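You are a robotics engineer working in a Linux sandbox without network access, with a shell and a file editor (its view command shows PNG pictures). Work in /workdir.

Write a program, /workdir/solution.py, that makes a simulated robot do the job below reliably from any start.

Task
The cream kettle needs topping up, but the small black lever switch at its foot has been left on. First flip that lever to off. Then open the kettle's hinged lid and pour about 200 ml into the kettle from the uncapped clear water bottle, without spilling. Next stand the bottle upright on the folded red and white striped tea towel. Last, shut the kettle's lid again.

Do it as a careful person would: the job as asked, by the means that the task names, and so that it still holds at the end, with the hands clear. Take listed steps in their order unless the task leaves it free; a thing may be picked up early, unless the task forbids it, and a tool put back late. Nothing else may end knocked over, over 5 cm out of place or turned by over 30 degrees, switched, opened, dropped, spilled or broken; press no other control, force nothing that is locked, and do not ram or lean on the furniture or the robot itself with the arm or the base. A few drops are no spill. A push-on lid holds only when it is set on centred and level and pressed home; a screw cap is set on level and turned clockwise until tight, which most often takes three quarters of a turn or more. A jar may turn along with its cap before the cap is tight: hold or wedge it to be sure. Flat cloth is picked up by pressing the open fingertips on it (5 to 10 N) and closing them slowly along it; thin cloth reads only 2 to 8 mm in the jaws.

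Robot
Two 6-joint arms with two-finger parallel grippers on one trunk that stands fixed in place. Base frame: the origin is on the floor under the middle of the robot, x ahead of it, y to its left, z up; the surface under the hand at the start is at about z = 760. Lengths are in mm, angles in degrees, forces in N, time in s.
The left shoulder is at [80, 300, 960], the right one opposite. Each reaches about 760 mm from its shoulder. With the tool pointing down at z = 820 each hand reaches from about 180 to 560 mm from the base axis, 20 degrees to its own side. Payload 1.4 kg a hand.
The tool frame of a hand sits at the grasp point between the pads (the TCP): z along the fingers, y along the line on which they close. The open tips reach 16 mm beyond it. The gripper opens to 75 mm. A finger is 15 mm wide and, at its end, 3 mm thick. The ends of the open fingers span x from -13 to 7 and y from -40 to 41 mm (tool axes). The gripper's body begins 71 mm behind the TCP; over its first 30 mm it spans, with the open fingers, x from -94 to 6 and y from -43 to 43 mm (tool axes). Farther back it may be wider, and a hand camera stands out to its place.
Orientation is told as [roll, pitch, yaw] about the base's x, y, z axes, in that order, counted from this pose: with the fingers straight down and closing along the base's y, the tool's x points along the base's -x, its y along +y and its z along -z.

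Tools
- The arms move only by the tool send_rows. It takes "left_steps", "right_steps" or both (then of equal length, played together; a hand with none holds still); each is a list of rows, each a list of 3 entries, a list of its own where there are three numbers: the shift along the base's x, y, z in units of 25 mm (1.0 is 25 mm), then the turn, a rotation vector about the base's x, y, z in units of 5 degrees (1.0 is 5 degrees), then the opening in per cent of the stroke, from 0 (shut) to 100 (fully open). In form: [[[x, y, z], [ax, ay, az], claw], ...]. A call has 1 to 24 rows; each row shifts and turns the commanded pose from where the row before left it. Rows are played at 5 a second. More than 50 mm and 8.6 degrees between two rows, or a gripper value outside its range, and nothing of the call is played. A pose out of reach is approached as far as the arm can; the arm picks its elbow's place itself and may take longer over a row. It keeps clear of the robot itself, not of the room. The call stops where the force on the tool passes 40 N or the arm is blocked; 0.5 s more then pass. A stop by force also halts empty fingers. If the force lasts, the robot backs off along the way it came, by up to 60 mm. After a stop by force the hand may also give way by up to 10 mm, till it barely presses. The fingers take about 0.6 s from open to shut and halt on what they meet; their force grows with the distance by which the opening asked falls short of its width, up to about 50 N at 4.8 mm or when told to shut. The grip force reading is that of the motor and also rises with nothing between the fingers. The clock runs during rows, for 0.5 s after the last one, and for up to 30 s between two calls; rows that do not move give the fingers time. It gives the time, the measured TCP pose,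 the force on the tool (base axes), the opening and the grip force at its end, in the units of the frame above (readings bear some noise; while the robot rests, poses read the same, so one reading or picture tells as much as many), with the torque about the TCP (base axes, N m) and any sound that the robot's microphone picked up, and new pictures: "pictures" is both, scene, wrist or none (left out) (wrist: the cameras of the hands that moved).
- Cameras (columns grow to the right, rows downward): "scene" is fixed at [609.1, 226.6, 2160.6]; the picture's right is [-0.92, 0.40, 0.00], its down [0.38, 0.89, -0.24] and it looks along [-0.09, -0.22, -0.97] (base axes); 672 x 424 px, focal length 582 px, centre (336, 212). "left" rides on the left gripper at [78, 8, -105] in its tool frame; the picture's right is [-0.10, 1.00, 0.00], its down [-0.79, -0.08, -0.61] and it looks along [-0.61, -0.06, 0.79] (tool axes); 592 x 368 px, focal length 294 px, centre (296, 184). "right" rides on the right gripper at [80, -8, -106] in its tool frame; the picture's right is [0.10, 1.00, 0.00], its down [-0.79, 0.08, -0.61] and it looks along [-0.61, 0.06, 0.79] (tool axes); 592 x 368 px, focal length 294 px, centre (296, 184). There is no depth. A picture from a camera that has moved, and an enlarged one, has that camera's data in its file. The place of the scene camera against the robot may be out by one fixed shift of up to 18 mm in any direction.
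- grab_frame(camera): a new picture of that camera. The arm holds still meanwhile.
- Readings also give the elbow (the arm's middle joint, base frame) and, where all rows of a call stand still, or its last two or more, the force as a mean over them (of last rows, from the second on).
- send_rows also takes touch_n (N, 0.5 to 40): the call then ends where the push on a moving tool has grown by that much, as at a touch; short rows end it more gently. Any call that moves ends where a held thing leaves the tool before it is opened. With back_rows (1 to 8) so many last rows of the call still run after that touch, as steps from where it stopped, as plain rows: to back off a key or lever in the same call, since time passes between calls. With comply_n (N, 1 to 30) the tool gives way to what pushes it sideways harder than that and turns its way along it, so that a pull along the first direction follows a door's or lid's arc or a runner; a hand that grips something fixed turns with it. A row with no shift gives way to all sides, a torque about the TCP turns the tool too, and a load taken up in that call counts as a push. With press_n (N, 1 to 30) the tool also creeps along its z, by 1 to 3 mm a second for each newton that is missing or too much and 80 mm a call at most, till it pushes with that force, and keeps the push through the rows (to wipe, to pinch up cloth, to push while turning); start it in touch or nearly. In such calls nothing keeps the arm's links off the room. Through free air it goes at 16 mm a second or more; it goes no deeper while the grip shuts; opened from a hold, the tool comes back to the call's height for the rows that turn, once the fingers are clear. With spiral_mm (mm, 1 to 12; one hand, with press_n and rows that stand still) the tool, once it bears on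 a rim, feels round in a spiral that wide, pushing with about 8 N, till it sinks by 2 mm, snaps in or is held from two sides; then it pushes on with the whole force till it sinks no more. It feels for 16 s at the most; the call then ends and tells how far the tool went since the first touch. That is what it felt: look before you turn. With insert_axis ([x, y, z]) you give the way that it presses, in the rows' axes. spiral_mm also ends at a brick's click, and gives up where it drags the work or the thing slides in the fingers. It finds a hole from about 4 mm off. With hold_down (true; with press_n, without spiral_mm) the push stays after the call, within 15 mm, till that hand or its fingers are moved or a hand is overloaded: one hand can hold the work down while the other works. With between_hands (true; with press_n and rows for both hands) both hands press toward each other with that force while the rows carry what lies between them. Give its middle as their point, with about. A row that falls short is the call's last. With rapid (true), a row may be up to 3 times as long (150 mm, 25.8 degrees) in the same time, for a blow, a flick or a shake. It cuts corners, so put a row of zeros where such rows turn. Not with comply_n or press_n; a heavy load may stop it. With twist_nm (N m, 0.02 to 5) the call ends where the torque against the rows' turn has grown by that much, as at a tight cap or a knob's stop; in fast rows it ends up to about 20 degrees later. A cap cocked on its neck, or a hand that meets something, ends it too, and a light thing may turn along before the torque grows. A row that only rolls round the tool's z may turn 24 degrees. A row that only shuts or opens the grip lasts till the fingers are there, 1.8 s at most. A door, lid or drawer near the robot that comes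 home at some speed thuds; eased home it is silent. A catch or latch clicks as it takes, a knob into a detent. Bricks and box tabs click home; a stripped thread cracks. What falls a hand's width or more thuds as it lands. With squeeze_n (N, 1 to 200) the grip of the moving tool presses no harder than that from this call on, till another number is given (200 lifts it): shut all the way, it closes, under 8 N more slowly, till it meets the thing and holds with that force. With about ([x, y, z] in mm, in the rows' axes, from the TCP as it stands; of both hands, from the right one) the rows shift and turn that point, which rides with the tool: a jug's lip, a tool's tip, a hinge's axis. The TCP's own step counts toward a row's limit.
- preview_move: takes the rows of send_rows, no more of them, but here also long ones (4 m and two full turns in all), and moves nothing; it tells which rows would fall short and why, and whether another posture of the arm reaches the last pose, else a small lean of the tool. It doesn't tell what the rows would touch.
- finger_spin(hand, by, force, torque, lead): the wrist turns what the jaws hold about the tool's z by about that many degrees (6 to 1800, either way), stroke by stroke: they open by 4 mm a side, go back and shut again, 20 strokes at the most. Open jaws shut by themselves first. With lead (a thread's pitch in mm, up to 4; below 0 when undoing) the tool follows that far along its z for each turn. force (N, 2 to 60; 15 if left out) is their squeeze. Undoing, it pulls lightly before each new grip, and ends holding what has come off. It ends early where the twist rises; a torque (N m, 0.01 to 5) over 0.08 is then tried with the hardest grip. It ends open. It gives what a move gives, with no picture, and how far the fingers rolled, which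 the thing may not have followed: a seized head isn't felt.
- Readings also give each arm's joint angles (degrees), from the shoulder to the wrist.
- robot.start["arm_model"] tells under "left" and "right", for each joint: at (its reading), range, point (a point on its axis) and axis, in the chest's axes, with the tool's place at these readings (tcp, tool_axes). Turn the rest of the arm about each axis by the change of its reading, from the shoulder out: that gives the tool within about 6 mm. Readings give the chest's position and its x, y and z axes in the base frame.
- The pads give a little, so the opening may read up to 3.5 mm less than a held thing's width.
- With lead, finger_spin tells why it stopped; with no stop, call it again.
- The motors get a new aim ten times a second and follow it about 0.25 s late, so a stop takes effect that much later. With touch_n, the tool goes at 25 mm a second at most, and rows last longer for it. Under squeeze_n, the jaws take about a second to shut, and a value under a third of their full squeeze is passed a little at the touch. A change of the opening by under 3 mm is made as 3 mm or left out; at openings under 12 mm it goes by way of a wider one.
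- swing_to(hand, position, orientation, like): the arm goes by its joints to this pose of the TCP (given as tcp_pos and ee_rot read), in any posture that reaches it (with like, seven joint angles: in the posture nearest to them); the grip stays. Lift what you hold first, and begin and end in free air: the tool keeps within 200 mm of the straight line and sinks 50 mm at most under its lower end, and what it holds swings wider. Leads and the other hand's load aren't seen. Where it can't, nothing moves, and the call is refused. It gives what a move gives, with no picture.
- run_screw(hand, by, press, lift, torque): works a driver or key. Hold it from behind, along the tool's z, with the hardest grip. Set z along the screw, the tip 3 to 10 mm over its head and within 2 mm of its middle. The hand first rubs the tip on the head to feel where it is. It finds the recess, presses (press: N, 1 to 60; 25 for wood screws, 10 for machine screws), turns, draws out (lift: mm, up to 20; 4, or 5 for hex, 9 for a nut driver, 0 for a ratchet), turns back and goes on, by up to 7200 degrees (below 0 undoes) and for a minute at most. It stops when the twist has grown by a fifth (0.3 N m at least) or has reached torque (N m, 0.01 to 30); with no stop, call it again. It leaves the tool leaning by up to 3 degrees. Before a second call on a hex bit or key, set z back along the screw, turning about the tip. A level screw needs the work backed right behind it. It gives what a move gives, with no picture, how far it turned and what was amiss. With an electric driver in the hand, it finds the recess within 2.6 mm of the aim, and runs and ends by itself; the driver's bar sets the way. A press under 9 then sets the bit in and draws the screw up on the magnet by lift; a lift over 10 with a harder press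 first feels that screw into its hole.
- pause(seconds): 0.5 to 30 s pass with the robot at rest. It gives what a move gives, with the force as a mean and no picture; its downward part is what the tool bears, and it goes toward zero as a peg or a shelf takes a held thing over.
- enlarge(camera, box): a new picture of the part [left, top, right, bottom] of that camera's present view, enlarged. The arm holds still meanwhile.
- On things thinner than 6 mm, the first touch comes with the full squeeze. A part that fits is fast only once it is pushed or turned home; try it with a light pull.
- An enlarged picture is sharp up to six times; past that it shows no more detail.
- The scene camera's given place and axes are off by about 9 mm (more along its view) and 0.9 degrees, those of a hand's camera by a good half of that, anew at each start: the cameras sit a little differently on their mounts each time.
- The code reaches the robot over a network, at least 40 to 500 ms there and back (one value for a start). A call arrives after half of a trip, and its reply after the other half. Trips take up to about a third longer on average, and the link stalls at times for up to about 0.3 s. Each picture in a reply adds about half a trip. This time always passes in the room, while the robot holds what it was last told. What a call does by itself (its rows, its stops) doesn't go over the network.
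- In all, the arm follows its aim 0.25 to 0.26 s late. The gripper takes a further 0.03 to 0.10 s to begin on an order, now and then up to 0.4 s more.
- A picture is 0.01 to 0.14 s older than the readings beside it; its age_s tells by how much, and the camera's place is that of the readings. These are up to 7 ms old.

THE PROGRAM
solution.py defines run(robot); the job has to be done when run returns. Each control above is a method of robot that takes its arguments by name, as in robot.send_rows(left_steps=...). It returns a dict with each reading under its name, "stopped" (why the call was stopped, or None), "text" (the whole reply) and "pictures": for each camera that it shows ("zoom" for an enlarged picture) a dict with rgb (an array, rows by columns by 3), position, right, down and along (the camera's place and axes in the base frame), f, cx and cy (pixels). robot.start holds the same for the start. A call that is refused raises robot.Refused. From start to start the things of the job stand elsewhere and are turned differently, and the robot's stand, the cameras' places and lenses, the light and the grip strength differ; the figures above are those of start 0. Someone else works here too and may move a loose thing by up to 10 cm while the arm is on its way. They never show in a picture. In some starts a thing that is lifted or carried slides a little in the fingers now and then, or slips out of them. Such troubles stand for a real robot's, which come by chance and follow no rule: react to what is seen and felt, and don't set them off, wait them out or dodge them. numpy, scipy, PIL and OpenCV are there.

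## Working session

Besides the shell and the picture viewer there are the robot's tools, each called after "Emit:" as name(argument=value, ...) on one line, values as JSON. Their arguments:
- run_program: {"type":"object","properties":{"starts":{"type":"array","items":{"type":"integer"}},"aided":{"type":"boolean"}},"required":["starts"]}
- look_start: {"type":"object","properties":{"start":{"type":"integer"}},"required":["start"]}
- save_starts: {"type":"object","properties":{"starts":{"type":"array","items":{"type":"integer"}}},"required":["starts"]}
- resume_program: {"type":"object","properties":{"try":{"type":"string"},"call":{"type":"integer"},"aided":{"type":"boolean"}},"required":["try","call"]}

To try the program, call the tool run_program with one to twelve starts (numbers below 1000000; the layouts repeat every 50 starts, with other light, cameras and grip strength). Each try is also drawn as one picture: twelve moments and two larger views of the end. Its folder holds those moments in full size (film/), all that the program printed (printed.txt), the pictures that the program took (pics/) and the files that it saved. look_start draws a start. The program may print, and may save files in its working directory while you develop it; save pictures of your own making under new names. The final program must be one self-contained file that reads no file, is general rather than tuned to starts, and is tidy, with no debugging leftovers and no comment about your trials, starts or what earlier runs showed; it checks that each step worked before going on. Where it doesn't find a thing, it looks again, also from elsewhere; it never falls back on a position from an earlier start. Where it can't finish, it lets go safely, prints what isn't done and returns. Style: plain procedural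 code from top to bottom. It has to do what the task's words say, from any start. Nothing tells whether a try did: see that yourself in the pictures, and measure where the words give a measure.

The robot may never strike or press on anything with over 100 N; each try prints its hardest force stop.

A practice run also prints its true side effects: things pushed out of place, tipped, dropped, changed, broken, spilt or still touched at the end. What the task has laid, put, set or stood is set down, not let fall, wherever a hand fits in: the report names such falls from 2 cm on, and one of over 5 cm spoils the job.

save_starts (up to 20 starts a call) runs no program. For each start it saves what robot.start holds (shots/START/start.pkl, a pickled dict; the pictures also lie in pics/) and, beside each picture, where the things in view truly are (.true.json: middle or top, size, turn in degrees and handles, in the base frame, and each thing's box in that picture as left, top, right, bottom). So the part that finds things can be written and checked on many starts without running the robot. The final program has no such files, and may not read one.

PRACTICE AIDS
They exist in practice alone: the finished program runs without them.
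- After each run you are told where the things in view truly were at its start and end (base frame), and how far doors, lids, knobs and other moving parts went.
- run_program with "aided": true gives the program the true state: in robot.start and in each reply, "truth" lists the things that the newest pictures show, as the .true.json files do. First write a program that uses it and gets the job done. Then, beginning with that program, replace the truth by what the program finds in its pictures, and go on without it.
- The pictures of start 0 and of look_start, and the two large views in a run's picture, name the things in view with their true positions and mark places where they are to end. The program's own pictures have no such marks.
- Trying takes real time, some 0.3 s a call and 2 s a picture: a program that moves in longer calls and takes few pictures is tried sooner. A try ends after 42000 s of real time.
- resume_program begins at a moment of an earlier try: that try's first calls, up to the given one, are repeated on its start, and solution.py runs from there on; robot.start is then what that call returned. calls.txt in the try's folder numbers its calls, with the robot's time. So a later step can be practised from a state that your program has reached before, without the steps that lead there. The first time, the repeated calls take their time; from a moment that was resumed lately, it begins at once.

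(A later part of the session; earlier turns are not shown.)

View /workdir/dev/ov0.png

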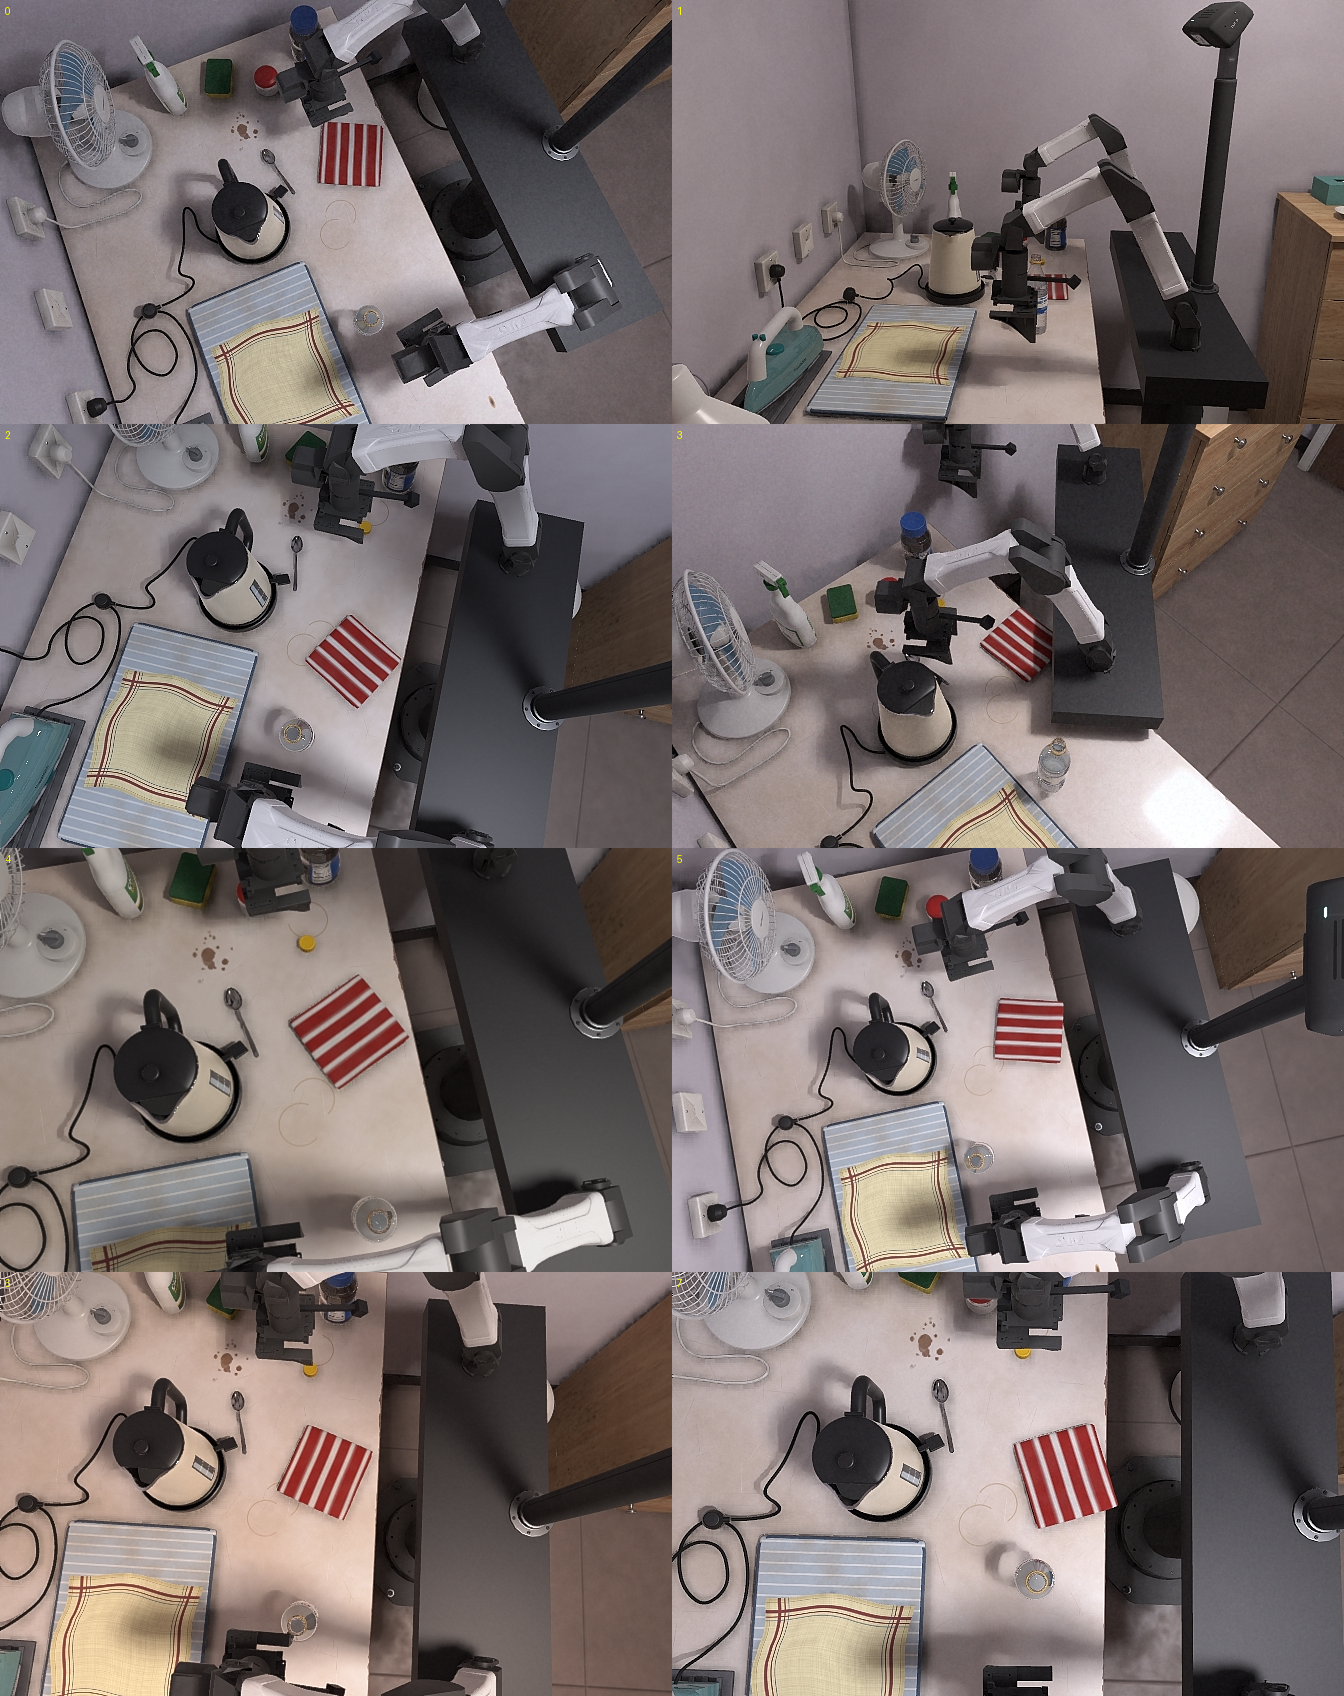

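View /workdir/dev/ov2.png

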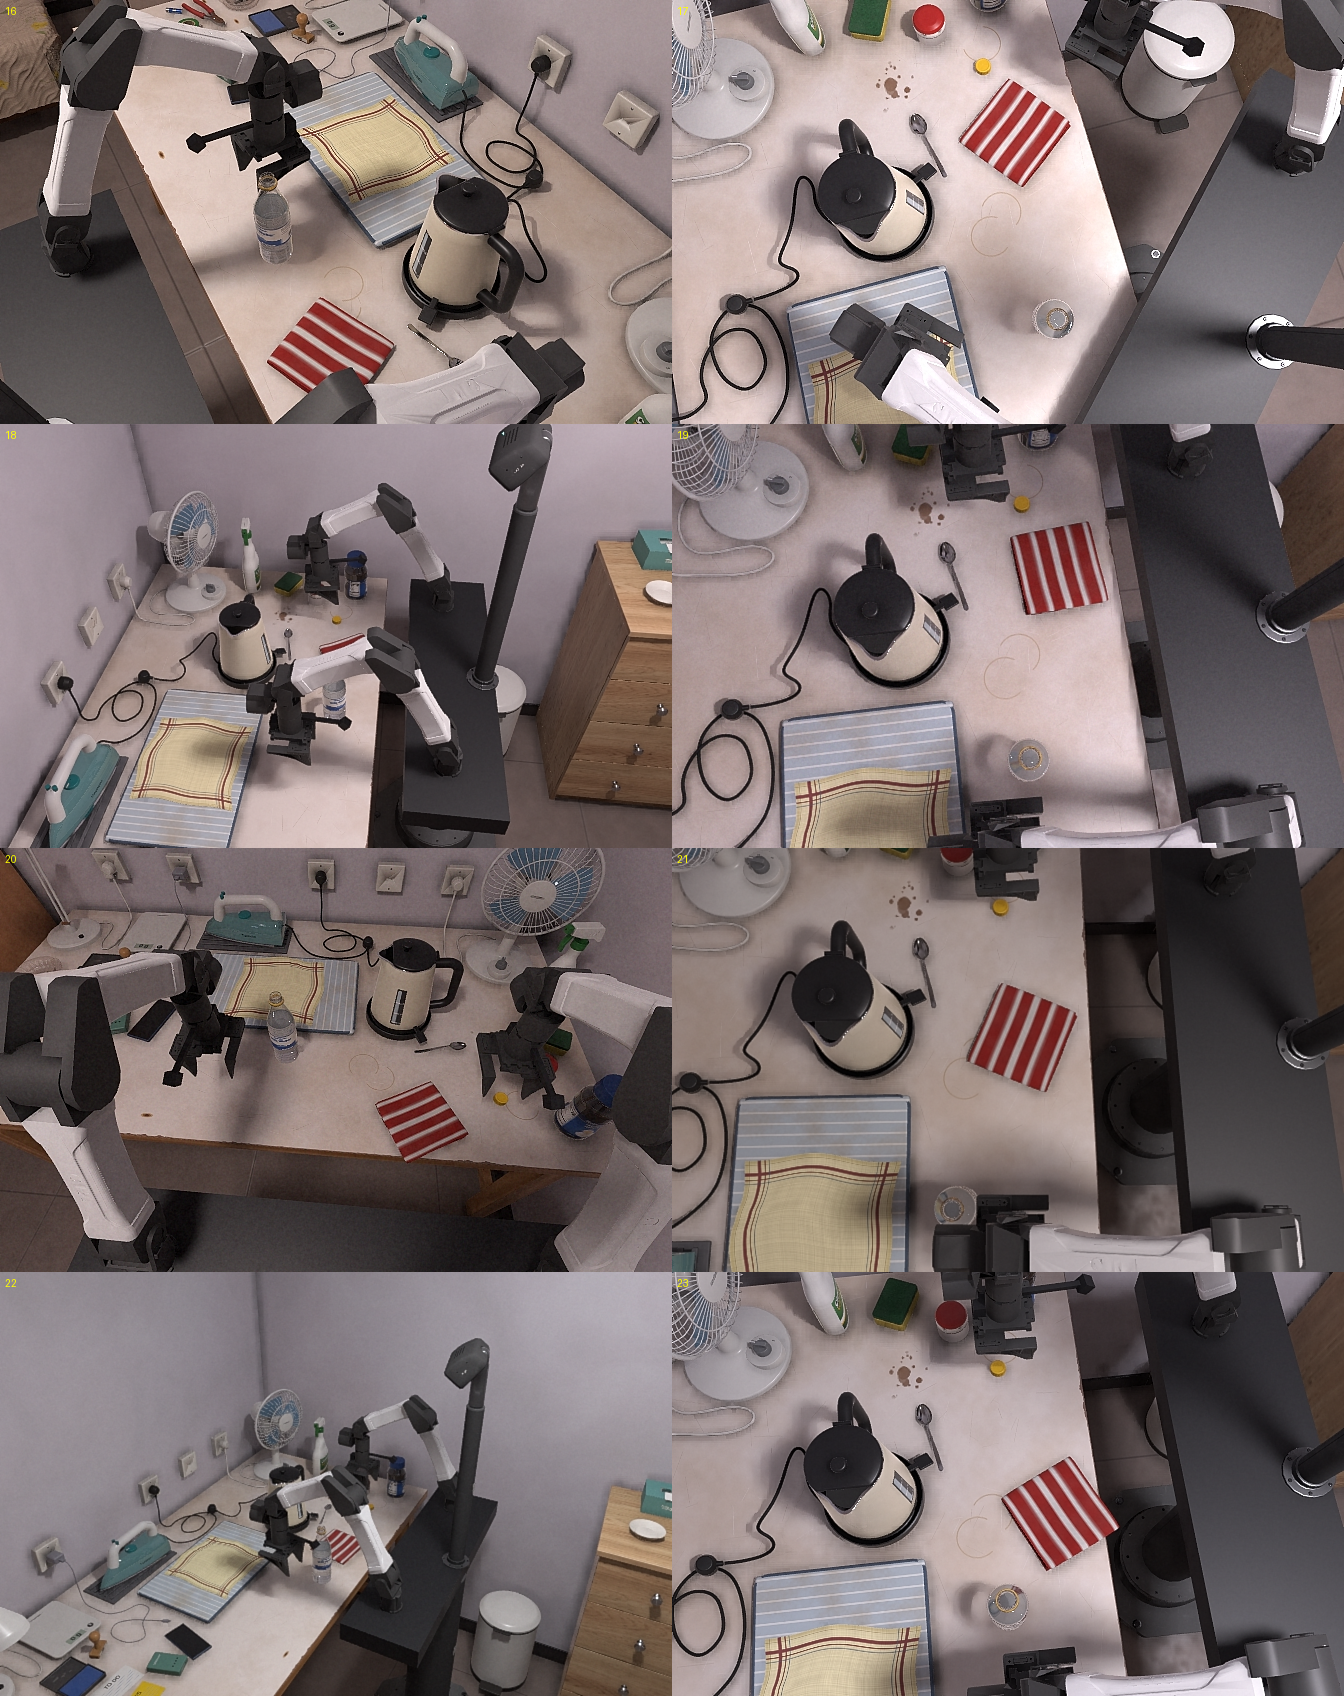

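Emit:
save_starts(starts=[40,41,42,43,44,45,46,47,48,49,50,53,67,82,101,122])

```text
shots/40: start.pkl, pics/000_scene.true.json, pics/000_right.true.json, pics/000_left.true.json
shots/41: start.pkl, pics/000_scene.true.json, pics/000_right.true.json, pics/000_left.true.json
shots/42: start.pkl, pics/000_scene.true.json, pics/000_right.true.json, pics/000_left.true.json
shots/43: start.pkl, pics/000_scene.true.json, pics/000_right.true.json, pics/000_left.true.json
shots/44: start.pkl, pics/000_scene.true.json, pics/000_right.true.json, pics/000_left.true.json
shots/45: start.pkl, pics/000_scene.true.json, pics/000_right.true.json, pics/000_left.true.json
shots/46: start.pkl, pics/000_scene.true.json, pics/000_right.true.json, pics/000_left.true.json
shots/47: start.pkl, pics/000_scene.true.json, pics/000_right.true.json, pics/000_left.true.json
shots/48: start.pkl, pics/000_scene.true.json, pics/000_right.true.json, pics/000_left.true.json
shots/49: start.pkl, pics/000_scene.true.json, pics/000_right.true.json, pics/000_left.true.json
shots/50: start.pkl, pics/000_scene.true.json, pics/000_right.true.json, pics/000_left.true.json
shots/53: start.pkl, pics/000_scene.true.json, pics/000_right.true.json, pics/000_left.true.json
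shots/67: start.pkl, pics/000_scene.true.json, pics/000_right.true.json, pics/000_left.true.json
shots/82: start.pkl, pics/000_scene.true.json, pics/000_right.true.json, pics/000_left.true.json
shots/101: start.pkl, pics/000_scene.true.json, pics/000_right.true.json, pics/000_left.true.json
shots/122: start.pkl, pics/000_scene.true.json, pics/000_right.true.json, pics/000_left.true.json
```

```bash
cd /workdir; cat > dev/ov.py <<'E'
import json,pickle,numpy as np,os
from PIL import Image, ImageDraw
for s in sorted(int(x) for x in os.listdir('shots')):
    T={}
    for c in ['left','right','scene']:
        for t in json.load(open(f'shots/{s}/pics/000_{c}.true.json'))['things']:
            T[t['name']]=t
    d=pickle.load(open(f'shots/{s}/start.pkl','rb'))
    k=T.get('kettle');l=T.get('kettle lid');sw=T.get('kettle switch');b=T.get('water bottle');tw=T.get('folded tea towel');kb=T.get('kettle base')
    a=np.radians(k['yaw']); ax=np.array([np.cos(a),np.sin(a)])
    K=np.array(k['centre'][:2])-31*ax
    # in frame of kettle
    ay=np.array([-ax[1],ax[0]])
    loc=lambda p:np.round([(np.array(p[:2])-K)@ay,-(np.array(p[:2])-K)@ax])
    sc=d['pictures']['scene']
    print(s,'K',K.round(),k['yaw'],'B',b['centre'][:2],loc(b['centre']),'T',tw['centre'][:2],loc(tw['centre']),'cam',sc['position'].round(),round(sc['f']),sc['rgb'].shape[:2],d['pictures']['left']['rgb'].shape[:2],round(d['pictures']['left']['f']),np.round(d['left_tcp_pos']),np.round(d['right_tcp_pos']), d['chest position'][2])
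E
python3 dev/ov.py
```

```text
0 K [ 700. -110.] -90.0 B [534.0, 203.0] [-166.  313.] T [405.0, -193.0] [-295.  -83.] cam [ 609.  227. 2161.] 582 (424, 672) (368, 592) 294 [397. 299. 885.] [ 396. -298.  884.] 959.8
1 K [ 650. -110.] -90.0 B [401.0, 95.0] [-249.  205.] T [386.0, -161.0] [-264.  -51.] cam [ 352. 1471. 1549.] 582 (424, 672) (368, 592) 294 [397. 303. 885.] [ 393. -298.  884.] 960.0
2 K [ 650. -110.] -90.0 B [426.0, 171.0] [-224.  281.] T [352.0, -23.0] [-298.   87.] cam [ 342.  172. 1829.] 464 (424, 672) (368, 592) 294 [398. 302. 885.] [ 398. -297.  884.] 960.0
3 K [467. 452.] -45.0 B [161.0, 554.0] [-144.  289.] T [234.0, 209.0] [-337.   -7.] cam [ 268.  964. 2047.] 582 (424, 672) (368, 592) 294 [398. 300. 886.] [ 387. -222.  885.] 960.1
4 K [650. -10.] -90.0 B [381.0, 254.0] [-269.  264.] T [355.0, -71.0] [-295.  -61.] cam [ 444.  203. 1804.] 582 (424, 672) (368, 592) 294 [497. 298. 885.] [ 397. -301.  884.] 960.1
5 K [ 650. -110.] -90.0 B [504.0, 159.0] [-146.  269.] T [326.0, -114.0] [-324.   -4.] cam [ 401.   85. 2207.] 582 (424, 672) (368, 592) 294 [399. 301. 885.] [ 396. -297.  884.] 960.0
6 K [650. -60.] -90.0 B [379.0, 222.0] [-271.  282.] T [353.0, -75.0] [-297.  -15.] cam [ 339.  130. 1808.] 499 (424, 672) (368, 592) 294 [397. 299. 885.] [ 397. -303.  884.] 960.1
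7 K [700. -60.] -90.0 B [422.0, 118.0] [-278.  178.] T [365.0, -66.0] [-335.   -6.] cam [ 448.   75. 1832.] 582 (424, 672) (368, 592) 294 [399. 303. 885.] [ 397. -303.  884.] 959.9
8 K [700. -60.] -90.0 B [453.0, 167.0] [-247.  227.] T [418.0, -34.0] [-282.   26.] cam [  48.    5. 1476.] 279 (424, 672) (368, 592) 294 [398. 301. 886.] [ 397. -303.  884.] 960.1
9 K [ 600. -110.] -90.0 B [352.0, 111.0] [-248.  221.] T [323.0, -99.0] [-277.   11.] cam [  87.    4. 1787.] 415 (424, 672) (368, 592) 294 [396. 301. 886.] [ 399. -300.  885.] 960.0
10 K [ 650. -110.] -90.0 B [349.0, 73.0] [-301.  183.] T [380.0, -121.0] [-270.  -11.] cam [ 470. 1159. 1191.] 582 (424, 672) (368, 592) 294 [396. 300. 885.] [ 398. -302.  884.] 960.1
11 K [700. -60.] -90.0 B [429.0, 187.0] [-271.  247.] T [404.0, -97.0] [-296.  -37.] cam [ 456.  239. 1783.] 582 (424, 672) (368, 592) 294 [400. 302. 885.] [ 398. -300.  884.] 960.0
12 K [650. -10.] -90.0 B [500.0, 289.0] [-150.  299.] T [371.0, -29.0] [-279.  -19.] cam [ 431.  237. 2123.] 582 (424, 672) (368, 592) 294 [308. 300. 885.] [ 395. -299.  884.] 960.0
13 K [ 600. -110.] -90.0 B [410.0, 216.0] [-190.  326.] T [310.0, -40.0] [-290.   70.] cam [ 349.  214. 1820.] 548 (424, 672) (368, 592) 294 [400. 303. 886.] [ 398. -299.  886.] 960.2
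14 K [650. -60.] -90.0 B [425.0, 92.0] [-225.  152.] T [336.0, -122.0] [-314.  -62.] cam [  45.  -21. 1475.] 328 (424, 672) (368, 592) 294 [397. 302. 886.] [ 394. -300.  885.] 959.8
15 K [600. -60.] -90.0 B [417.0, 238.0] [-183.  298.] T [274.0, -114.0] [-326.  -54.] cam [  34.   -6. 1461.] 286 (424, 672) (368, 592) 294 [497. 303. 885.] [ 398. -302.  884.] 960.0
16 K [650. -10.] -90.0 B [395.0, 207.0] [-255.  217.] T [379.0, -32.0] [-271.  -22.] cam [ 171. -393. 1642.] 556 (424, 672) (368, 592) 294 [398. 300. 886.] [ 397. -302.  884.] 959.9
17 K [644. 134.] -45.0 B [284.0, 148.0] [-245.  265.] T [513.0, -127.0] [-277.  -92.] cam [ 348.  179. 1835.] 568 (424, 672) (368, 592) 294 [398. 304. 885.] [ 396. -303.  884.] 959.9
18 K [650. -60.] -90.0 B [362.0, 99.0] [-288.  159.] T [337.0, -141.0] [-313.  -81.] cam [ 234. 1121. 2087.] 582 (424, 672) (368, 592) 294 [397. 302. 884.] [ 398. -298.  883.] 960.1
19 K [600. -60.] -90.0 B [400.0, 181.0] [-200.  241.] T [298.0, -163.0] [-302. -103.] cam [ 417.  200. 1795.] 582 (424, 672) (368, 592) 294 [398. 300. 885.] [ 393. -297.  884.] 959.9
20 K [ 700. -110.] -90.0 B [541.0, 182.0] [-159.  292.] T [381.0, -154.0] [-319.  -44.] cam [  43.    8. 1470.] 334 (424, 672) (368, 592) 294 [395. 301. 887.] [ 397. -301.  885.] 960.1
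21 K [700. -60.] -90.0 B [526.0, 251.0] [-174.  311.] T [413.0, -44.0] [-287.   16.] cam [ 463.  216. 1785.] 575 (424, 672) (368, 592) 294 [398. 298. 885.] [ 398. -299.  885.] 960.0
22 K [650. -60.] -90.0 B [360.0, 181.0] [-290.  241.] T [393.0, -7.0] [-257.   53.] cam [-411. 1547. 2062.] 582 (424, 672) (368, 592) 294 [397. 297. 885.] [ 397. -300.  884.] 959.9
23 K [700. -60.] -90.0 B [478.0, 167.0] [-222.  227.] T [368.0, 2.0] [-332.   62.] cam [ 475.  240. 1800.] 582 (424, 672) (368, 592) 294 [397. 301. 885.] [ 396. -298.  884.] 959.9
24 K [650. -10.] -90.0 B [355.0, 248.0] [-295.  258.] T [379.0, -12.0] [-271.   -2.] cam [ 436.  218. 1813.] 582 (424, 672) (368, 592) 294 [398. 301. 886.] [ 395. -301.  884.] 959.9
25 K [600. -60.] -90.0 B [450.0, 229.0] [-150.  289.] T [336.0, -104.0] [-264.  -44.] cam [ 385.  168. 2145.] 582 (424, 672) (368, 592) 294 [307. 302. 886.] [ 398. -301.  884.] 960.0
26 K [ 650. -110.] -90.0 B [354.0, 46.0] [-296.  156.] T [371.0, -162.0] [-279.  -52.] cam [ 346.  -52. 1842.] 369 (424, 672) (368, 592) 294 [399. 301. 886.] [ 394. -300.  884.] 960.1
27 K [650. -10.] -90.0 B [342.0, 215.0] [-308.  225.] T [344.0, -23.0] [-306.  -13.] cam [ 400.   99. 2176.] 582 (424, 672) (368, 592) 294 [398. 301. 885.] [ 397. -301.  884.] 960.0
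28 K [ 650. -110.] -90.0 B [421.0, 159.0] [-229.  269.] T [360.0, -92.0] [-290.   18.] cam [  35.  702. 1194.] 542 (424, 672) (368, 592) 294 [397. 299. 885.] [ 396. -300.  884.] 960.0
29 K [650. -60.] -90.0 B [409.0, 198.0] [-241.  258.] T [377.0, -42.0] [-273.   18.] cam [ 445.  232. 1775.] 582 (424, 672) (368, 592) 294 [396. 301. 888.] [ 397. -301.  887.] 960.0
30 K [ 700. -110.] -90.0 B [541.0, 144.0] [-159.  254.] T [414.0, -161.0] [-286.  -51.] cam [  91.  -48. 2128.] 582 (424, 672) (368, 592) 294 [394. 301. 886.] [ 397. -302.  884.] 960.0
31 K [650. -10.] -90.0 B [393.0, 130.0] [-257.  140.] T [356.0, -95.0] [-294.  -85.] cam [ 162.  765. 1799.] 582 (424, 672) (368, 592) 294 [398. 300. 885.] [ 398. -303.  884.] 960.0
32 K [714.  63.] -45.0 B [329.0, 54.0] [-279.  266.] T [448.0, -115.0] [-314.   62.] cam [ 389.  -10. 1852.] 386 (424, 672) (368, 592) 294 [396. 302. 889.] [ 398. -300.  885.] 960.1
33 K [650. -10.] -90.0 B [421.0, 238.0] [-229.  248.] T [344.0, -10.0] [-306.    0.] cam [ 371.  273. 2116.] 582 (424, 672) (368, 592) 294 [306. 302. 888.] [ 396. -302.  884.] 960.1
34 K [600. -60.] -90.0 B [341.0, 224.0] [-259.  284.] T [279.0, -79.0] [-321.  -19.] cam [ 413.  168. 2167.] 582 (424, 672) (368, 592) 294 [400. 302. 886.] [ 398. -300.  885.] 960.0
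35 K [ 700. -110.] -90.0 B [525.0, 198.0] [-175.  308.] T [368.0, -31.0] [-332.   79.] cam [  40.   13. 1467.] 276 (424, 672) (368, 592) 294 [393. 302. 889.] [ 398. -300.  886.] 960.0
36 K [ 700. -110.] -90.0 B [539.0, 119.0] [-161.  229.] T [369.0, -169.0] [-331.  -59.] cam [  41.  -35. 1475.] 305 (424, 672) (368, 592) 294 [397. 297. 886.] [ 396. -301.  884.] 960.1
37 K [600. -60.] -90.0 B [297.0, 89.0] [-303.  149.] T [330.0, -128.0] [-270.  -68.] cam [ 233.  990. 1589.] 582 (424, 672) (368, 592) 294 [397. 299. 885.] [ 397. -299.  884.] 959.9
38 K [650. -60.] -90.0 B [413.0, 151.0] [-237.  211.] T [357.0, -108.0] [-293.  -48.] cam [ 103. -412. 1625.] 487 (424, 672) (368, 592) 294 [399. 300. 884.] [ 397. -297.  884.] 959.9
39 K [ 650. -110.] -90.0 B [387.0, 62.0] [-263.  172.] T [336.0, -107.0] [-314.    3.] cam [ 167.  -81. 1813.] 412 (424, 672) (368, 592) 294 [396. 299. 885.] [ 397. -301.  884.] 959.9
40 K [650. -60.] -90.0 B [352.0, 175.0] [-298.  235.] T [327.0, -82.0] [-323.  -22.] cam [-166.  894. 2158.] 582 (424, 672) (368, 592) 294 [397. 298. 885.] [ 396. -303.  884.] 960.1
41 K [ 600. -110.] -90.0 B [305.0, 48.0] [-295.  158.] T [289.0, -130.0] [-311.  -20.] cam [ 302. -197. 1827.] 582 (424, 672) (368, 592) 294 [397. 303. 886.] [ 398. -300.  885.] 960.1
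42 K [650. -60.] -90.0 B [493.0, 240.0] [-157.  300.] T [397.0, 54.0] [-253.  114.] cam [ 477.  198. 2135.] 582 (424, 672) (368, 592) 294 [304. 301. 887.] [ 398. -303.  884.] 959.9
43 K [600. -10.] -90.0 B [431.0, 211.0] [-169.  221.] T [304.0, -61.0] [-296.  -51.] cam [ 413.  258. 1750.] 582 (424, 672) (368, 592) 294 [398. 301. 885.] [ 396. -302.  884.] 960.1
44 K [714.  63.] -45.0 B [327.0, 53.0] [-281.  267.] T [479.0, -142.0] [-311.   21.] cam [ 280.    2. 1835.] 353 (424, 672) (368, 592) 294 [396. 300. 885.] [ 398. -302.  884.] 960.1
45 K [714.  63.] -45.0 B [354.0, -28.0] [-319.  190.] T [493.0, -165.0] [-317.   -5.] cam [ 316.   18. 1822.] 372 (424, 672) (368, 592) 294 [398. 302. 887.] [ 398. -301.  886.] 960.1
46 K [700. -60.] -90.0 B [520.0, 255.0] [-180.  315.] T [397.0, -107.0] [-303.  -47.] cam [ 549.  298. 2131.] 582 (424, 672) (368, 592) 294 [397. 303. 885.] [ 399. -300.  884.] 960.0
47 K [ 650. -110.] -90.0 B [415.0, -6.0] [-235.  104.] T [327.0, -175.0] [-323.  -65.] cam [ 167.   86. 1818.] 434 (424, 672) (368, 592) 294 [394. 300. 891.] [ 398. -297.  884.] 960.1
48 K [700. -60.] -90.0 B [457.0, 166.0] [-243.  226.] T [396.0, -118.0] [-304.  -58.] cam [-138.  878. 2150.] 582 (424, 672) (368, 592) 294 [394. 300. 890.] [ 397. -298.  884.] 960.2
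49 K [600. -60.] -90.0 B [401.0, 110.0] [-199.  170.] T [301.0, -85.0] [-299.  -25.] cam [  36.  -15. 1464.] 262 (424, 672) (368, 592) 294 [398. 303. 886.] [ 397. -302.  884.] 960.0
50 K [ 700. -110.] -90.0 B [534.0, 203.0] [-166.  313.] T [405.0, -193.0] [-295.  -83.] cam [ 610.  248. 2157.] 582 (424, 672) (368, 592) 294 [397. 301. 884.] [ 396. -301.  884.] 960.1
53 K [467. 452.] -45.0 B [161.0, 554.0] [-144.  289.] T [234.0, 209.0] [-337.   -7.] cam [-567.  862. 1656.] 582 (424, 672) (368, 592) 294 [398. 301. 886.] [ 387. -224.  885.] 960.0
67 K [644. 134.] -45.0 B [284.0, 148.0] [-245.  265.] T [513.0, -127.0] [-277.  -92.] cam [ 178.   76. 2170.] 576 (424, 672) (368, 592) 294 [398. 300. 885.] [ 396. -303.  884.] 960.0
82 K [714.  63.] -45.0 B [329.0, 54.0] [-279.  266.] T [448.0, -115.0] [-314.   62.] cam [ 358.   21. 1850.] 361 (424, 672) (368, 592) 294 [394. 299. 890.] [ 398. -301.  884.] 960.0
101 K [ 650. -110.] -90.0 B [401.0, 95.0] [-249.  205.] T [386.0, -161.0] [-264.  -51.] cam [ 391. 1736. 2132.] 582 (424, 672) (368, 592) 294 [397. 300. 885.] [ 394. -300.  885.] 960.1
122 K [650. -60.] -90.0 B [360.0, 181.0] [-290.  241.] T [393.0, -7.0] [-257.   53.] cam [ 347. 1281. 1881.] 582 (424, 672) (368, 592) 294 [397. 300. 885.] [ 397. -300.  884.] 959.9
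```

```bash
cd /workdir; cat > dev/kin.py <<'E'
import numpy as np, pickle
from scipy.spatial.transform import Rotation as Rot
def fk_model(m, q, chest=np.array([0,0,960.])):
    R=np.eye(3); t=np.zeros(3)
    pts=[]
    for i in range(7):
        p=np.array(m['point'][i]); a=np.array(m['axis'][i])
        pts.append(R@p+t+chest)
        if not a.any(): continue
        Ri=Rot.from_rotvec(a/np.linalg.norm(a)*np.radians(q[i]-m['at'][i])).as_matrix()
        t=t+R@(p-Ri@p); R=R@Ri
    return R@np.array(m['tcp'])+t+chest, R@np.array(m['tool_axes']).T, pts
if __name__=='__main__':
    np.set_printoptions(precision=2,suppress=True)
    for s in [0,1,2,3,4,12]:
        d=pickle.load(open(f'shots/{s}/start.pkl','rb'))
        for h in ['left','right']:
            p,R,pts=fk_model(d['arm_model'][h],[0,0,0,90,0,90,0])
            print(s,h,p,R.ravel(),np.array(pts)[[0,1,3,4,5,6]].ravel())
E
python3 dev/kin.py
cat > solution.py <<'E'
import os, sys, numpy as np
def run(robot):
    print(os.getcwd(), os.listdir('.'), sys.version)
    print(os.path.exists('/workdir/dev/kin.py'))
    print([k for k in dir(robot) if not k.startswith('_')])
    print(robot.start.keys())
    r=robot.send_rows(right_steps=[[[0,0,1.5],[0,0,0],100]]*4, pictures='both')
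    print(r['text']); print(r.keys()); print(r['truth'])
    for i in range(3):
        r=robot.send_rows(right_steps=[[[0,0,0],[0,0,0],100]]*2)
        print(r['right_tcp_pos'],r['right_ee_rot'],r['right_ft_force'],r['t'])
    for i in range(6):
        r=robot.send_rows(right_steps=[[[0.08,0,0],[0,0,0],100]]*1)
        print(r['right_tcp_pos'],r['right_ee_rot'],r['right_ft_force'],r['t'])
    r=robot.preview_move(right_steps=[[[20,0,0],[0,-10,0],100]])
    print(r)
    r=robot.enlarge(camera='scene',box=[200,140,312,280])
    print({k:v for k,v in r.items() if k not in('pictures','truth')}); print({c:{k:(v.shape if k=='rgb' else v) for k,v in p.items()} for c,p in r['pictures'].items()})
    r=robot.enlarge(camera='scene',box=[340,290,400,350])
    print({c:{k:(v.shape if k=='rgb' else v) for k,v in p.items()} for c,p in r['pictures'].items()})
    r=robot.grab_frame(camera='left')
    print({k:v for k,v in r.items() if k not in('pictures','truth')})
E
```

```text
0 left [ 565.36  299.98 1239.9 ] [-0. -0.  1. -0.  1.  0. -1. -0. -0.] [  60.    300.    919.1    80.    300.01  960.     80.02  299.97 1223.99
  325.06  299.93 1283.99  399.06  299.95 1323.41  434.36  299.95 1283.93]
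0 right [ 565.34 -299.96 1240.  ] [-0.  0.  1.  0.  1.  0. -1.  0. -0.] [  60.   -300.    919.1    80.   -299.99  960.     79.99 -300.01 1224.04
  325.02 -299.97 1283.97  399.02 -300.04 1323.46  434.32 -300.   1283.95]
1 left [ 565.27  299.97 1240.01] [-0.  0.  1. -0.  1. -0. -1. -0. -0.] [  60.    300.    919.1    80.    300.    960.     80.    299.98 1223.99
  324.98  299.91 1283.99  398.99  300.   1323.46  434.28  299.97 1283.95]
1 right [ 565.32 -299.96 1240.03] [ 0. -0.  1.  0.  1.  0. -1.  0. -0.] [  60.   -300.    919.1    80.   -299.98  960.     80.03 -299.97 1223.99
  325.01 -299.94 1284.04  399.02 -299.99 1323.48  434.33 -299.96 1284.02]
2 left [ 565.33  300.03 1240.06] [ 0. -0.  1.  0.  1.  0. -1.  0.  0.] [  60.    300.    919.1    80.    300.01  960.     79.96  299.94 1224.04
  324.96  300.03 1284.01  398.98  300.04 1323.49  434.27  300.04 1284.  ]
2 right [ 565.32 -300.04 1240.05] [ 0.  0.  1. -0.  1. -0. -1. -0.  0.] [  60.   -300.    919.1    80.   -300.02  960.     79.99 -299.94 1223.95
  324.94 -300.01 1284.02  398.95 -300.06 1323.51  434.24 -300.03 1284.01]
3 left [ 565.26  299.99 1239.99] [ 0.  0.  1.  0.  1. -0. -1.  0.  0.] [  60.    300.    919.1    80.    299.99  960.     79.98  300.01 1223.99
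  325.    299.96 1283.98  398.93  299.94 1323.46  434.31  300.   1283.95]
3 right [ 565.29 -299.93 1239.94] [-0. -0.  1. -0.  1.  0. -1. -0. -0.] [  60.   -300.    919.1    80.02 -299.97  960.     79.98 -300.01 1224.01
  324.98 -299.95 1283.98  399.03 -299.97 1323.49  434.28 -300.   1283.94]
4 left [ 565.33  300.   1240.05] [ 0.  0.  1. -0.  1. -0. -1. -0.  0.] [  60.    300.    919.1    80.    299.96  960.     80.    300.01 1223.96
  324.99  300.   1283.97  398.94  300.03 1323.48  434.29  300.05 1284.05]
4 right [ 565.25 -300.02 1240.05] [ 0. -0.  1.  0.  1.  0. -1.  0.  0.] [  60.   -300.    919.1    80.   -299.96  960.     79.95 -300.01 1223.99
  324.97 -300.   1283.97  398.89 -300.02 1323.53  434.27 -300.05 1284.02]
12 left [ 565.31  299.93 1239.97] [ 0.  0.  1. -0.  1. -0. -1. -0.  0.] [  60.    300.    919.1    80.    300.    960.     80.    300.   1223.98
  325.03  300.02 1284.01  399.02  300.03 1323.51  434.34  300.03 1283.97]
12 right [ 565.3  -300.01 1240.02] [-0.  0.  1.  0.  1. -0. -1.  0. -0.] [  60.   -300.    919.1    80.   -299.99  960.     80.   -299.95 1223.99
  324.97 -299.99 1284.01  398.97 -299.98 1323.48  434.27 -300.06 1284.06]
```

Emit:
run_program(starts=[0], aided=true)

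```text
start 0: the program ran to its end; ended at 11 s after 14 calls; force stops 0; side effects: none; picture: runs/005_start0/film.png
truly, at the start (base frame, mm): kettle switch middle [604.0, -165.0, 789.0], turned to 14.0 degrees (shut 0.0, open 14.0); kettle lid middle [701.0, -113.0, 975.0], turned to -0.0 degrees (shut 0.0, open 82.0); water bottle middle [534.0, 203.0, 866.0], turned 98.0 degrees; kettle middle [700.0, -141.0, 874.0], turned -90.0 degrees; folded tea towel middle [405.0, -193.0, 768.0], turned -27.0 degrees; lid middle [450.0, -350.0, 766.0], turned -90.0 degrees; lid middle [400.0, -500.0, 913.0], turned -90.0 degrees; coffee jar middle [400.0, -500.0, 841.0], turned -90.0 degrees; dial middle [530.0, -450.0, 808.0], turned to 0.0 degrees (shut 0.0, open 355.0); kitchen timer middle [530.0, -450.0, 777.0], turned -90.0 degrees; teaspoon middle [590.0, -220.0, 767.0], turned -78.0 degrees; sponge middle [640.0, -510.0, 776.0]; kettle base middle [700.0, -110.0, 771.0], turned -90.0 degrees; mobile phone middle [625.0, 575.0, 765.0], turned 76.0 degrees; table ironing board middle [765.0, 250.0, 768.0], turned -90.0 degrees; creased handkerchief middle [768.0, 247.0, 777.0], its own corners [[626.0, 385.0, 778.0], [628.0, 126.0, 780.0], [893.0, 120.0, 777.0], [891.0, 379.0, 781.0]], 100% lying open
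truly, at the end (base frame, mm): kettle switch middle [604.0, -165.0, 789.0], turned to 14.0 degrees (shut 0.0, open 14.0); kettle lid middle [701.0, -113.0, 975.0], turned to -0.0 degrees (shut 0.0, open 82.0); water bottle middle [534.0, 203.0, 866.0], turned 98.0 degrees; kettle middle [700.0, -141.0, 874.0], turned -90.0 degrees; folded tea towel middle [405.0, -193.0, 768.0], turned -27.0 degrees; lid middle [400.0, -500.0, 913.0], turned -90.0 degrees; lid middle [450.0, -350.0, 766.0], turned -90.0 degrees; coffee jar middle [400.0, -500.0, 841.0], turned -90.0 degrees; dial middle [530.0, -450.0, 808.0], turned to 0.0 degrees (shut 0.0, open 355.0); kitchen timer middle [530.0, -450.0, 777.0], turned -90.0 degrees; teaspoon middle [590.0, -220.0, 767.0], turned -78.0 degrees; mobile phone middle [625.0, 575.0, 765.0], turned 76.0 degrees; table ironing board middle [765.0, 250.0, 768.0], turned -90.0 degrees; creased handkerchief middle [768.0, 247.0, 777.0], its own corners [[626.0, 385.0, 778.0], [628.0, 126.0, 780.0], [893.0, 120.0, 777.0], [891.0, 379.0, 781.0]], 100% lying open; sponge middle [640.0, -510.0, 776.0]; spray bottle trigger middle [764.0, -474.0, 985.0], turned to -0.0 degrees (shut 0.0, open 20.0)
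truly, parts that move: kettle switch turns from 0 (shut) to 14 (open) degrees: 14 at the start, 14 to 14 on the way, 14 at the end; kettle lid turns from 0 (shut) to 82 (open) degrees: -0 at the start, -0 to -0 on the way, -0 at the end; dial turns from 0 (shut) to 355 (open) degrees: 0 at the start, 0 to 0 on the way, 0 at the end; spray bottle trigger turns from 0 (shut) to 20 (open) degrees: -0 at the start, -0 to -0 on the way, -0 at the end
me': 'lid', 'centre': [450.0, -350.0, 766.0], 'size': [32.0, 32.0, 13.0], 'yaw': -90.0, 'tilt': 0, 'foot_top_z': [760.0, 773.0]}, {'name': 'coffee jar', 'centre': [400.0, -500.0, 841.0], 'size': [80.0, 80.0, 163.0], 'yaw': -90.0, 'tilt': 0, 'foot_top_z': [760.0, 923.0]}, {'name': 'dial', 'centre': [530.0, -450.0, 808.0], 'moves': 'turns', 'axis': [0.0, 0.0, -1.0], 'pivot': [530.0, -450.0, 799.0], 'now': 0.0, 'shut_open': [0.0, 355.0]}, {'name': 'kitchen timer', 'centre': [530.0, -450.0, 777.0], 'size': [62.0, 62.0, 34.0], 'yaw': -90.0, 'tilt': 0, 'foot_top_z': [760.0, 794.0]}, {'name': 'teaspoon', 'centre': [590.0, -220.0, 767.0], 'size': [140.0, 29.0, 14.0], 'yaw': -78.0, 'tilt': 0, 'foot_top_z': [760.0, 774.0], 'handles': [[586.0, -201.0, 767.0]]}, {'name': 'mobile phone', 'centre': [625.0, 575.0, 765.0], 'size': [71.0, 9.0, 146.0], 'yaw': 76.0, 'tilt': 90, 'foot_top_z': [760.0, 769.0]}, {'name': 'table ironing board', 'centre': [765.0, 250.0, 768.0], 'size': [480.0, 300.0, 16.0], 'yaw': -90.0, 'tilt': 0, 'foot_top_z': [760.0, 776.0]}, {'name': 'creased handkerchief', 'centre': [768.0, 247.0, 777.0], 'corners': [[893.0, 120.0, 777.0], [891.0, 379.0, 781.0], [626.0, 385.0, 778.0], [628.0, 126.0, 780.0]], 'top_z': 781.0, 'own_corners': [[626.0, 385.0, 778.0], [628.0, 126.0, 780.0], [893.0, 120.0, 777.0], [891.0, 379.0, 781.0]],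 'lies_open': 1.0}, {'name': 'sponge', 'centre': [640.0, -510.0, 776.0], 'corners': [[686.0, -481.0, 763.0], [631.0, -457.0, 763.0], [594.0, -539.0, 789.0], [649.0, -563.0, 763.0]], 'top_z': 792.0}, {'name': 'spray bottle trigger', 'centre': [764.0, -474.0, 985.0], 'handles': [[762.0, -467.0, 980.0]], 'moves': 'turns', 'axis': [-0.98, -0.17, 0.0], 'pivot': [764.0, -478.0, 1008.0], 'now': -0.0, 'shut_open': [0.0, 20.0]}], 'pictures': {}}
{'stopped': None, 'text': '3.03 times; it has an f, cx and cy of its own', '3.03 times; it has an f, cx and cy of its own': ''}
{'zoom': {'position': array([ 609.1,  226.6, 2160.6]), 'right': array([-0.9185,  0.3954,  0.    ]), 'down': array([ 0.3838,  0.8917, -0.24  ]), 'along': array([-0.0949, -0.2205, -0.9708]), 'f': 1764.0, 'cx': 578.3, 'cy': 218.1, 'age_s': 0.122, 'rgb': (424, 672, 3)}}
{'zoom': {'position': array([ 609.1,  226.6, 2160.6]), 'right': array([-0.9185,  0.3954,  0.    ]), 'down': array([ 0.3838,  0.8917, -0.24  ]), 'along': array([-0.0949, -0.2205, -0.9708]), 'f': 4116.1, 'cx': 95.7, 'cy': -551.2, 'age_s': 0.126, 'rgb': (424, 672, 3)}}
{'stopped': None, 'text': 'taken', 'taken': ''}
```

```bash
cd /workdir; ls -R runs/005_start0 | head -40; cut -c1-600 runs/005_start0/printed.txt; cat runs/005_start0/calls.txt | cut -c1-200
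```

```text
runs/005_start0:
calls.txt
film
film.png
pics
printed.txt
solution.py

runs/005_start0/film:
00_0s.png
01_0s.png
02_1s.png
03_1s.png
04_1s.png
05_1s.png
06_7s.png
07_7s.png
08_7s.png
09_7s.png
10_11s.png
11_11s.png

runs/005_start0/pics:
000_left.json
000_left.png
000_right.json
000_right.png
000_scene.json
000_scene.png
001_right.json
001_right.png
001_scene.json
001_scene.png
013_zoom.json
013_zoom.png
014_zoom.json
014_zoom.png
015_left.json
015_left.png
/workdir/runs/005_start0 ['.link', 'solution.py', 'printed.txt', 'pics'] 3.13.15 (main, Aug  5 2026, 12:25:43) [GCC 15.3.0]
True
['Refused', 'start']
dict_keys(['stopped', 'text', 't', 'left_tcp_pos', 'left_ee_rot', 'left_ft_force', 'left_wrist_torque', 'left_finger_gap', 'left_finger_force', 'left_joint angles', 'left_elbow', 'right_tcp_pos', 'right_ee_rot', 'right_ft_force', 'right_wrist_torque', 'right_finger_gap', 'right_finger_force', 'right_joint angles', 'right_elbow', 'chest position', 'chest axes', 'truth', 'pictures', 'arm_model'])
t: 1.4
left_tcp_pos: [396.9, 299.0, 885.2]
left_ee_rot: [0.3, -0.1, -0.7]
left_ft_force: [-0.5, -0.1, 0.2]
left_wrist_torque: [0.03, -0.03, -0.02]
left_finger_gap: 74.9
left_finger_force: 0.0
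left_joint angles: [0.4, 26.6, 0.0, 93.4, 59.9, 90.3, -0.3]
left_elbow: [198.0, 299.0, 1196.0]
right_tcp_pos: [394.4, -298.5, 1008.2]
right_ee_rot: [0.4, 0.3, 0.4]
right_ft_force: [-6.0, 0.7, -4.2]
right_wrist_torque: [0.0, -0.07, -0.08]
right_finger_gap: 74.9
right_finger_force: 0.0
right_joint angles: [0.1, 25.2, 0.0, 67.3, 87.9, 89.6, -0.3]
right_elbow: [192.0, -299.9, 1198.9]
right hand out of reach, approached as far as the arm can: row 4 (row 4: joint 4 at its end (1 is at the shoulder); short by 26.0 mm and 0.0 degrees)
right joints allow a turn about the tool's z of: [120.0, -120.0]
chest position: [0.2, -0.1, 959.8]
chest axes: [[1.0, 0.0, 0.0], [0.0, 1.0, 0.0], [0.0, 0.0, 1.0]]
dict_keys(['stopped', 'text', 't', 'left_tcp_pos', 'left_ee_rot', 'left_ft_force', 'left_wrist_torque', 'left_finger_gap', 'left_finger_force', 'left_joint angles', 'left_elbow', 'right_tcp_pos', 'right_ee_rot', 'right_ft_force', 'right_wrist_torque', 'right_finger_gap', 'right_finger_force', 'right_joint angles', 'right_elbow', 'right hand out of reach, approached as far as the arm can', "right joints allow a turn about the tool's z of", 'chest position', 'chest axes', 'truth', 'pictures'])
[{'name': 'kettle switch', 'centre': [604.0, -165.0, 789.0], 'handles': [[599.0, -168.0, 791.0]], 'moves': 'turns', 'axis': [0.5, -0.87, 0.0], 'pivot': [637.0, -146.0, 798.0], 'now': 14.0, 'shut_open': [0.0, 14.0]}, {'name': 'kettle lid', 'centre': [701.0, -113.0, 975.0], 'handles': [[700.0, -97.0, 998.0]], 'moves': 'turns', 'axis': [1.0, 0.0, 0.0], 'pivot': [700.0, -172.0, 975.0], 'now': -0.0, 'shut_open': [0.0, 82.0]}, {'name': 'water bottle', 'centre': [534.0, 203.0, 866.0], 'size': [64.0, 64.0, 213.0], 'yaw': 98.0, 'tilt': 0, 'foot_top_z': [760.0, 973.0]}, {'name': 'kettle', 'centre': [700
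[394.5, -298.4, 1008.2] [0.4, 0.3, 0.4] [-4.4, 0.7, -2.8] 2.7
[394.5, -298.4, 1008.2] [0.4, 0.3, 0.4] [-3.7, 0.8, -3.6] 3.8
[394.5, -298.4, 1008.2] [0.4, 0.3, 0.4] [-4.2, 0.9, -2.2] 4.8
[396.0, -298.0, 1009.3] [0.4, -0.1, 0.4] [-2.2, 0.2, -0.4] 5.7
[395.9, -298.0, 1009.4] [0.4, -0.1, 0.4] [-4.3, -0.2, -3.0] 6.6
[398.9, -298.1, 1009.6] [0.4, -0.4, 0.4] [1.7, 0.8, -0.1] 7.5
[400.2, -297.8, 1008.8] [0.4, -0.3, 0.5] [-5.4, 0.7, -2.6] 8.3
[402.4, -297.5, 1008.4] [0.4, -0.3, 0.5] [-9.4, 0.3, -5.3] 9.2
[403.2, -297.9, 1008.3] [0.4, -0.5, 0.5] [-3.7, -0.5, -2.0] 10.1
{'stopped': None, 'text': 'right hand would fall short: row 1 (row 1: joint 4 at its end (1 is at the shoulder); short by 491.0 mm and 49.0 degrees; no clear posture reaches the last pose from here)', 'right hand would fall short': 'row 1 (row 1: joint 4 at its end (1 is at the shoulder); short by 491.0 mm and 49.0 degrees; no clear posture reaches the last pose from here)', 'truth': [{'name': 'kettle switch', 'centre': [604.0, -165.0, 789.0], 'handles': [[599.0, -168.0, 791.0]], 'moves': 'turns', 'axis': [0.5, -0.87, 0.0], 'pivot': [637.0, -146.0, 798.0], 'now': 14.0, 'shut_open': [0.0, 14.0]
{'stopped': None, 'text': '3.03 times; it has an f, cx and cy of its own', '3.03 times; it has an f, cx and cy of its own': ''}
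{'zoom': {'position': array([ 609.1,  226.6, 2160.6]), 'right': array([-0.9185,  0.3954,  0.    ]), 'down': array([ 0.3838,  0.8917, -0.24  ]), 'along': array([-0.0949, -0.2205, -0.9708]), 'f': 1764.0, 'cx': 578.3, 'cy': 218.1, 'age_s': 0.122, 'rgb': (424, 672, 3)}}
{'zoom': {'position': array([ 609.1,  226.6, 2160.6]), 'right': array([-0.9185,  0.3954,  0.    ]), 'down': array([ 0.3838,  0.8917, -0.24  ]), 'along': array([-0.0949, -0.2205, -0.9708]), 'f': 4116.1, 'cx': 95.7, 'cy': -551.2, 'age_s': 0.126, 'rgb': (424, 672, 3)}}
{'stopped': None, 'text': 'taken', 'taken': ''}
1 1.4 s send_rows
2 2.7 s send_rows
3 3.8 s send_rows
4 4.8 s send_rows
5 5.7 s send_rows
6 6.6 s send_rows
7 7.5 s send_rows
8 8.3 s send_rows
9 9.2 s send_rows
10 10.1 s send_rows
11 10.3 s preview_move
12 10.4 s enlarge
13 10.7 s enlarge
14 11.0 s grab_frame
```

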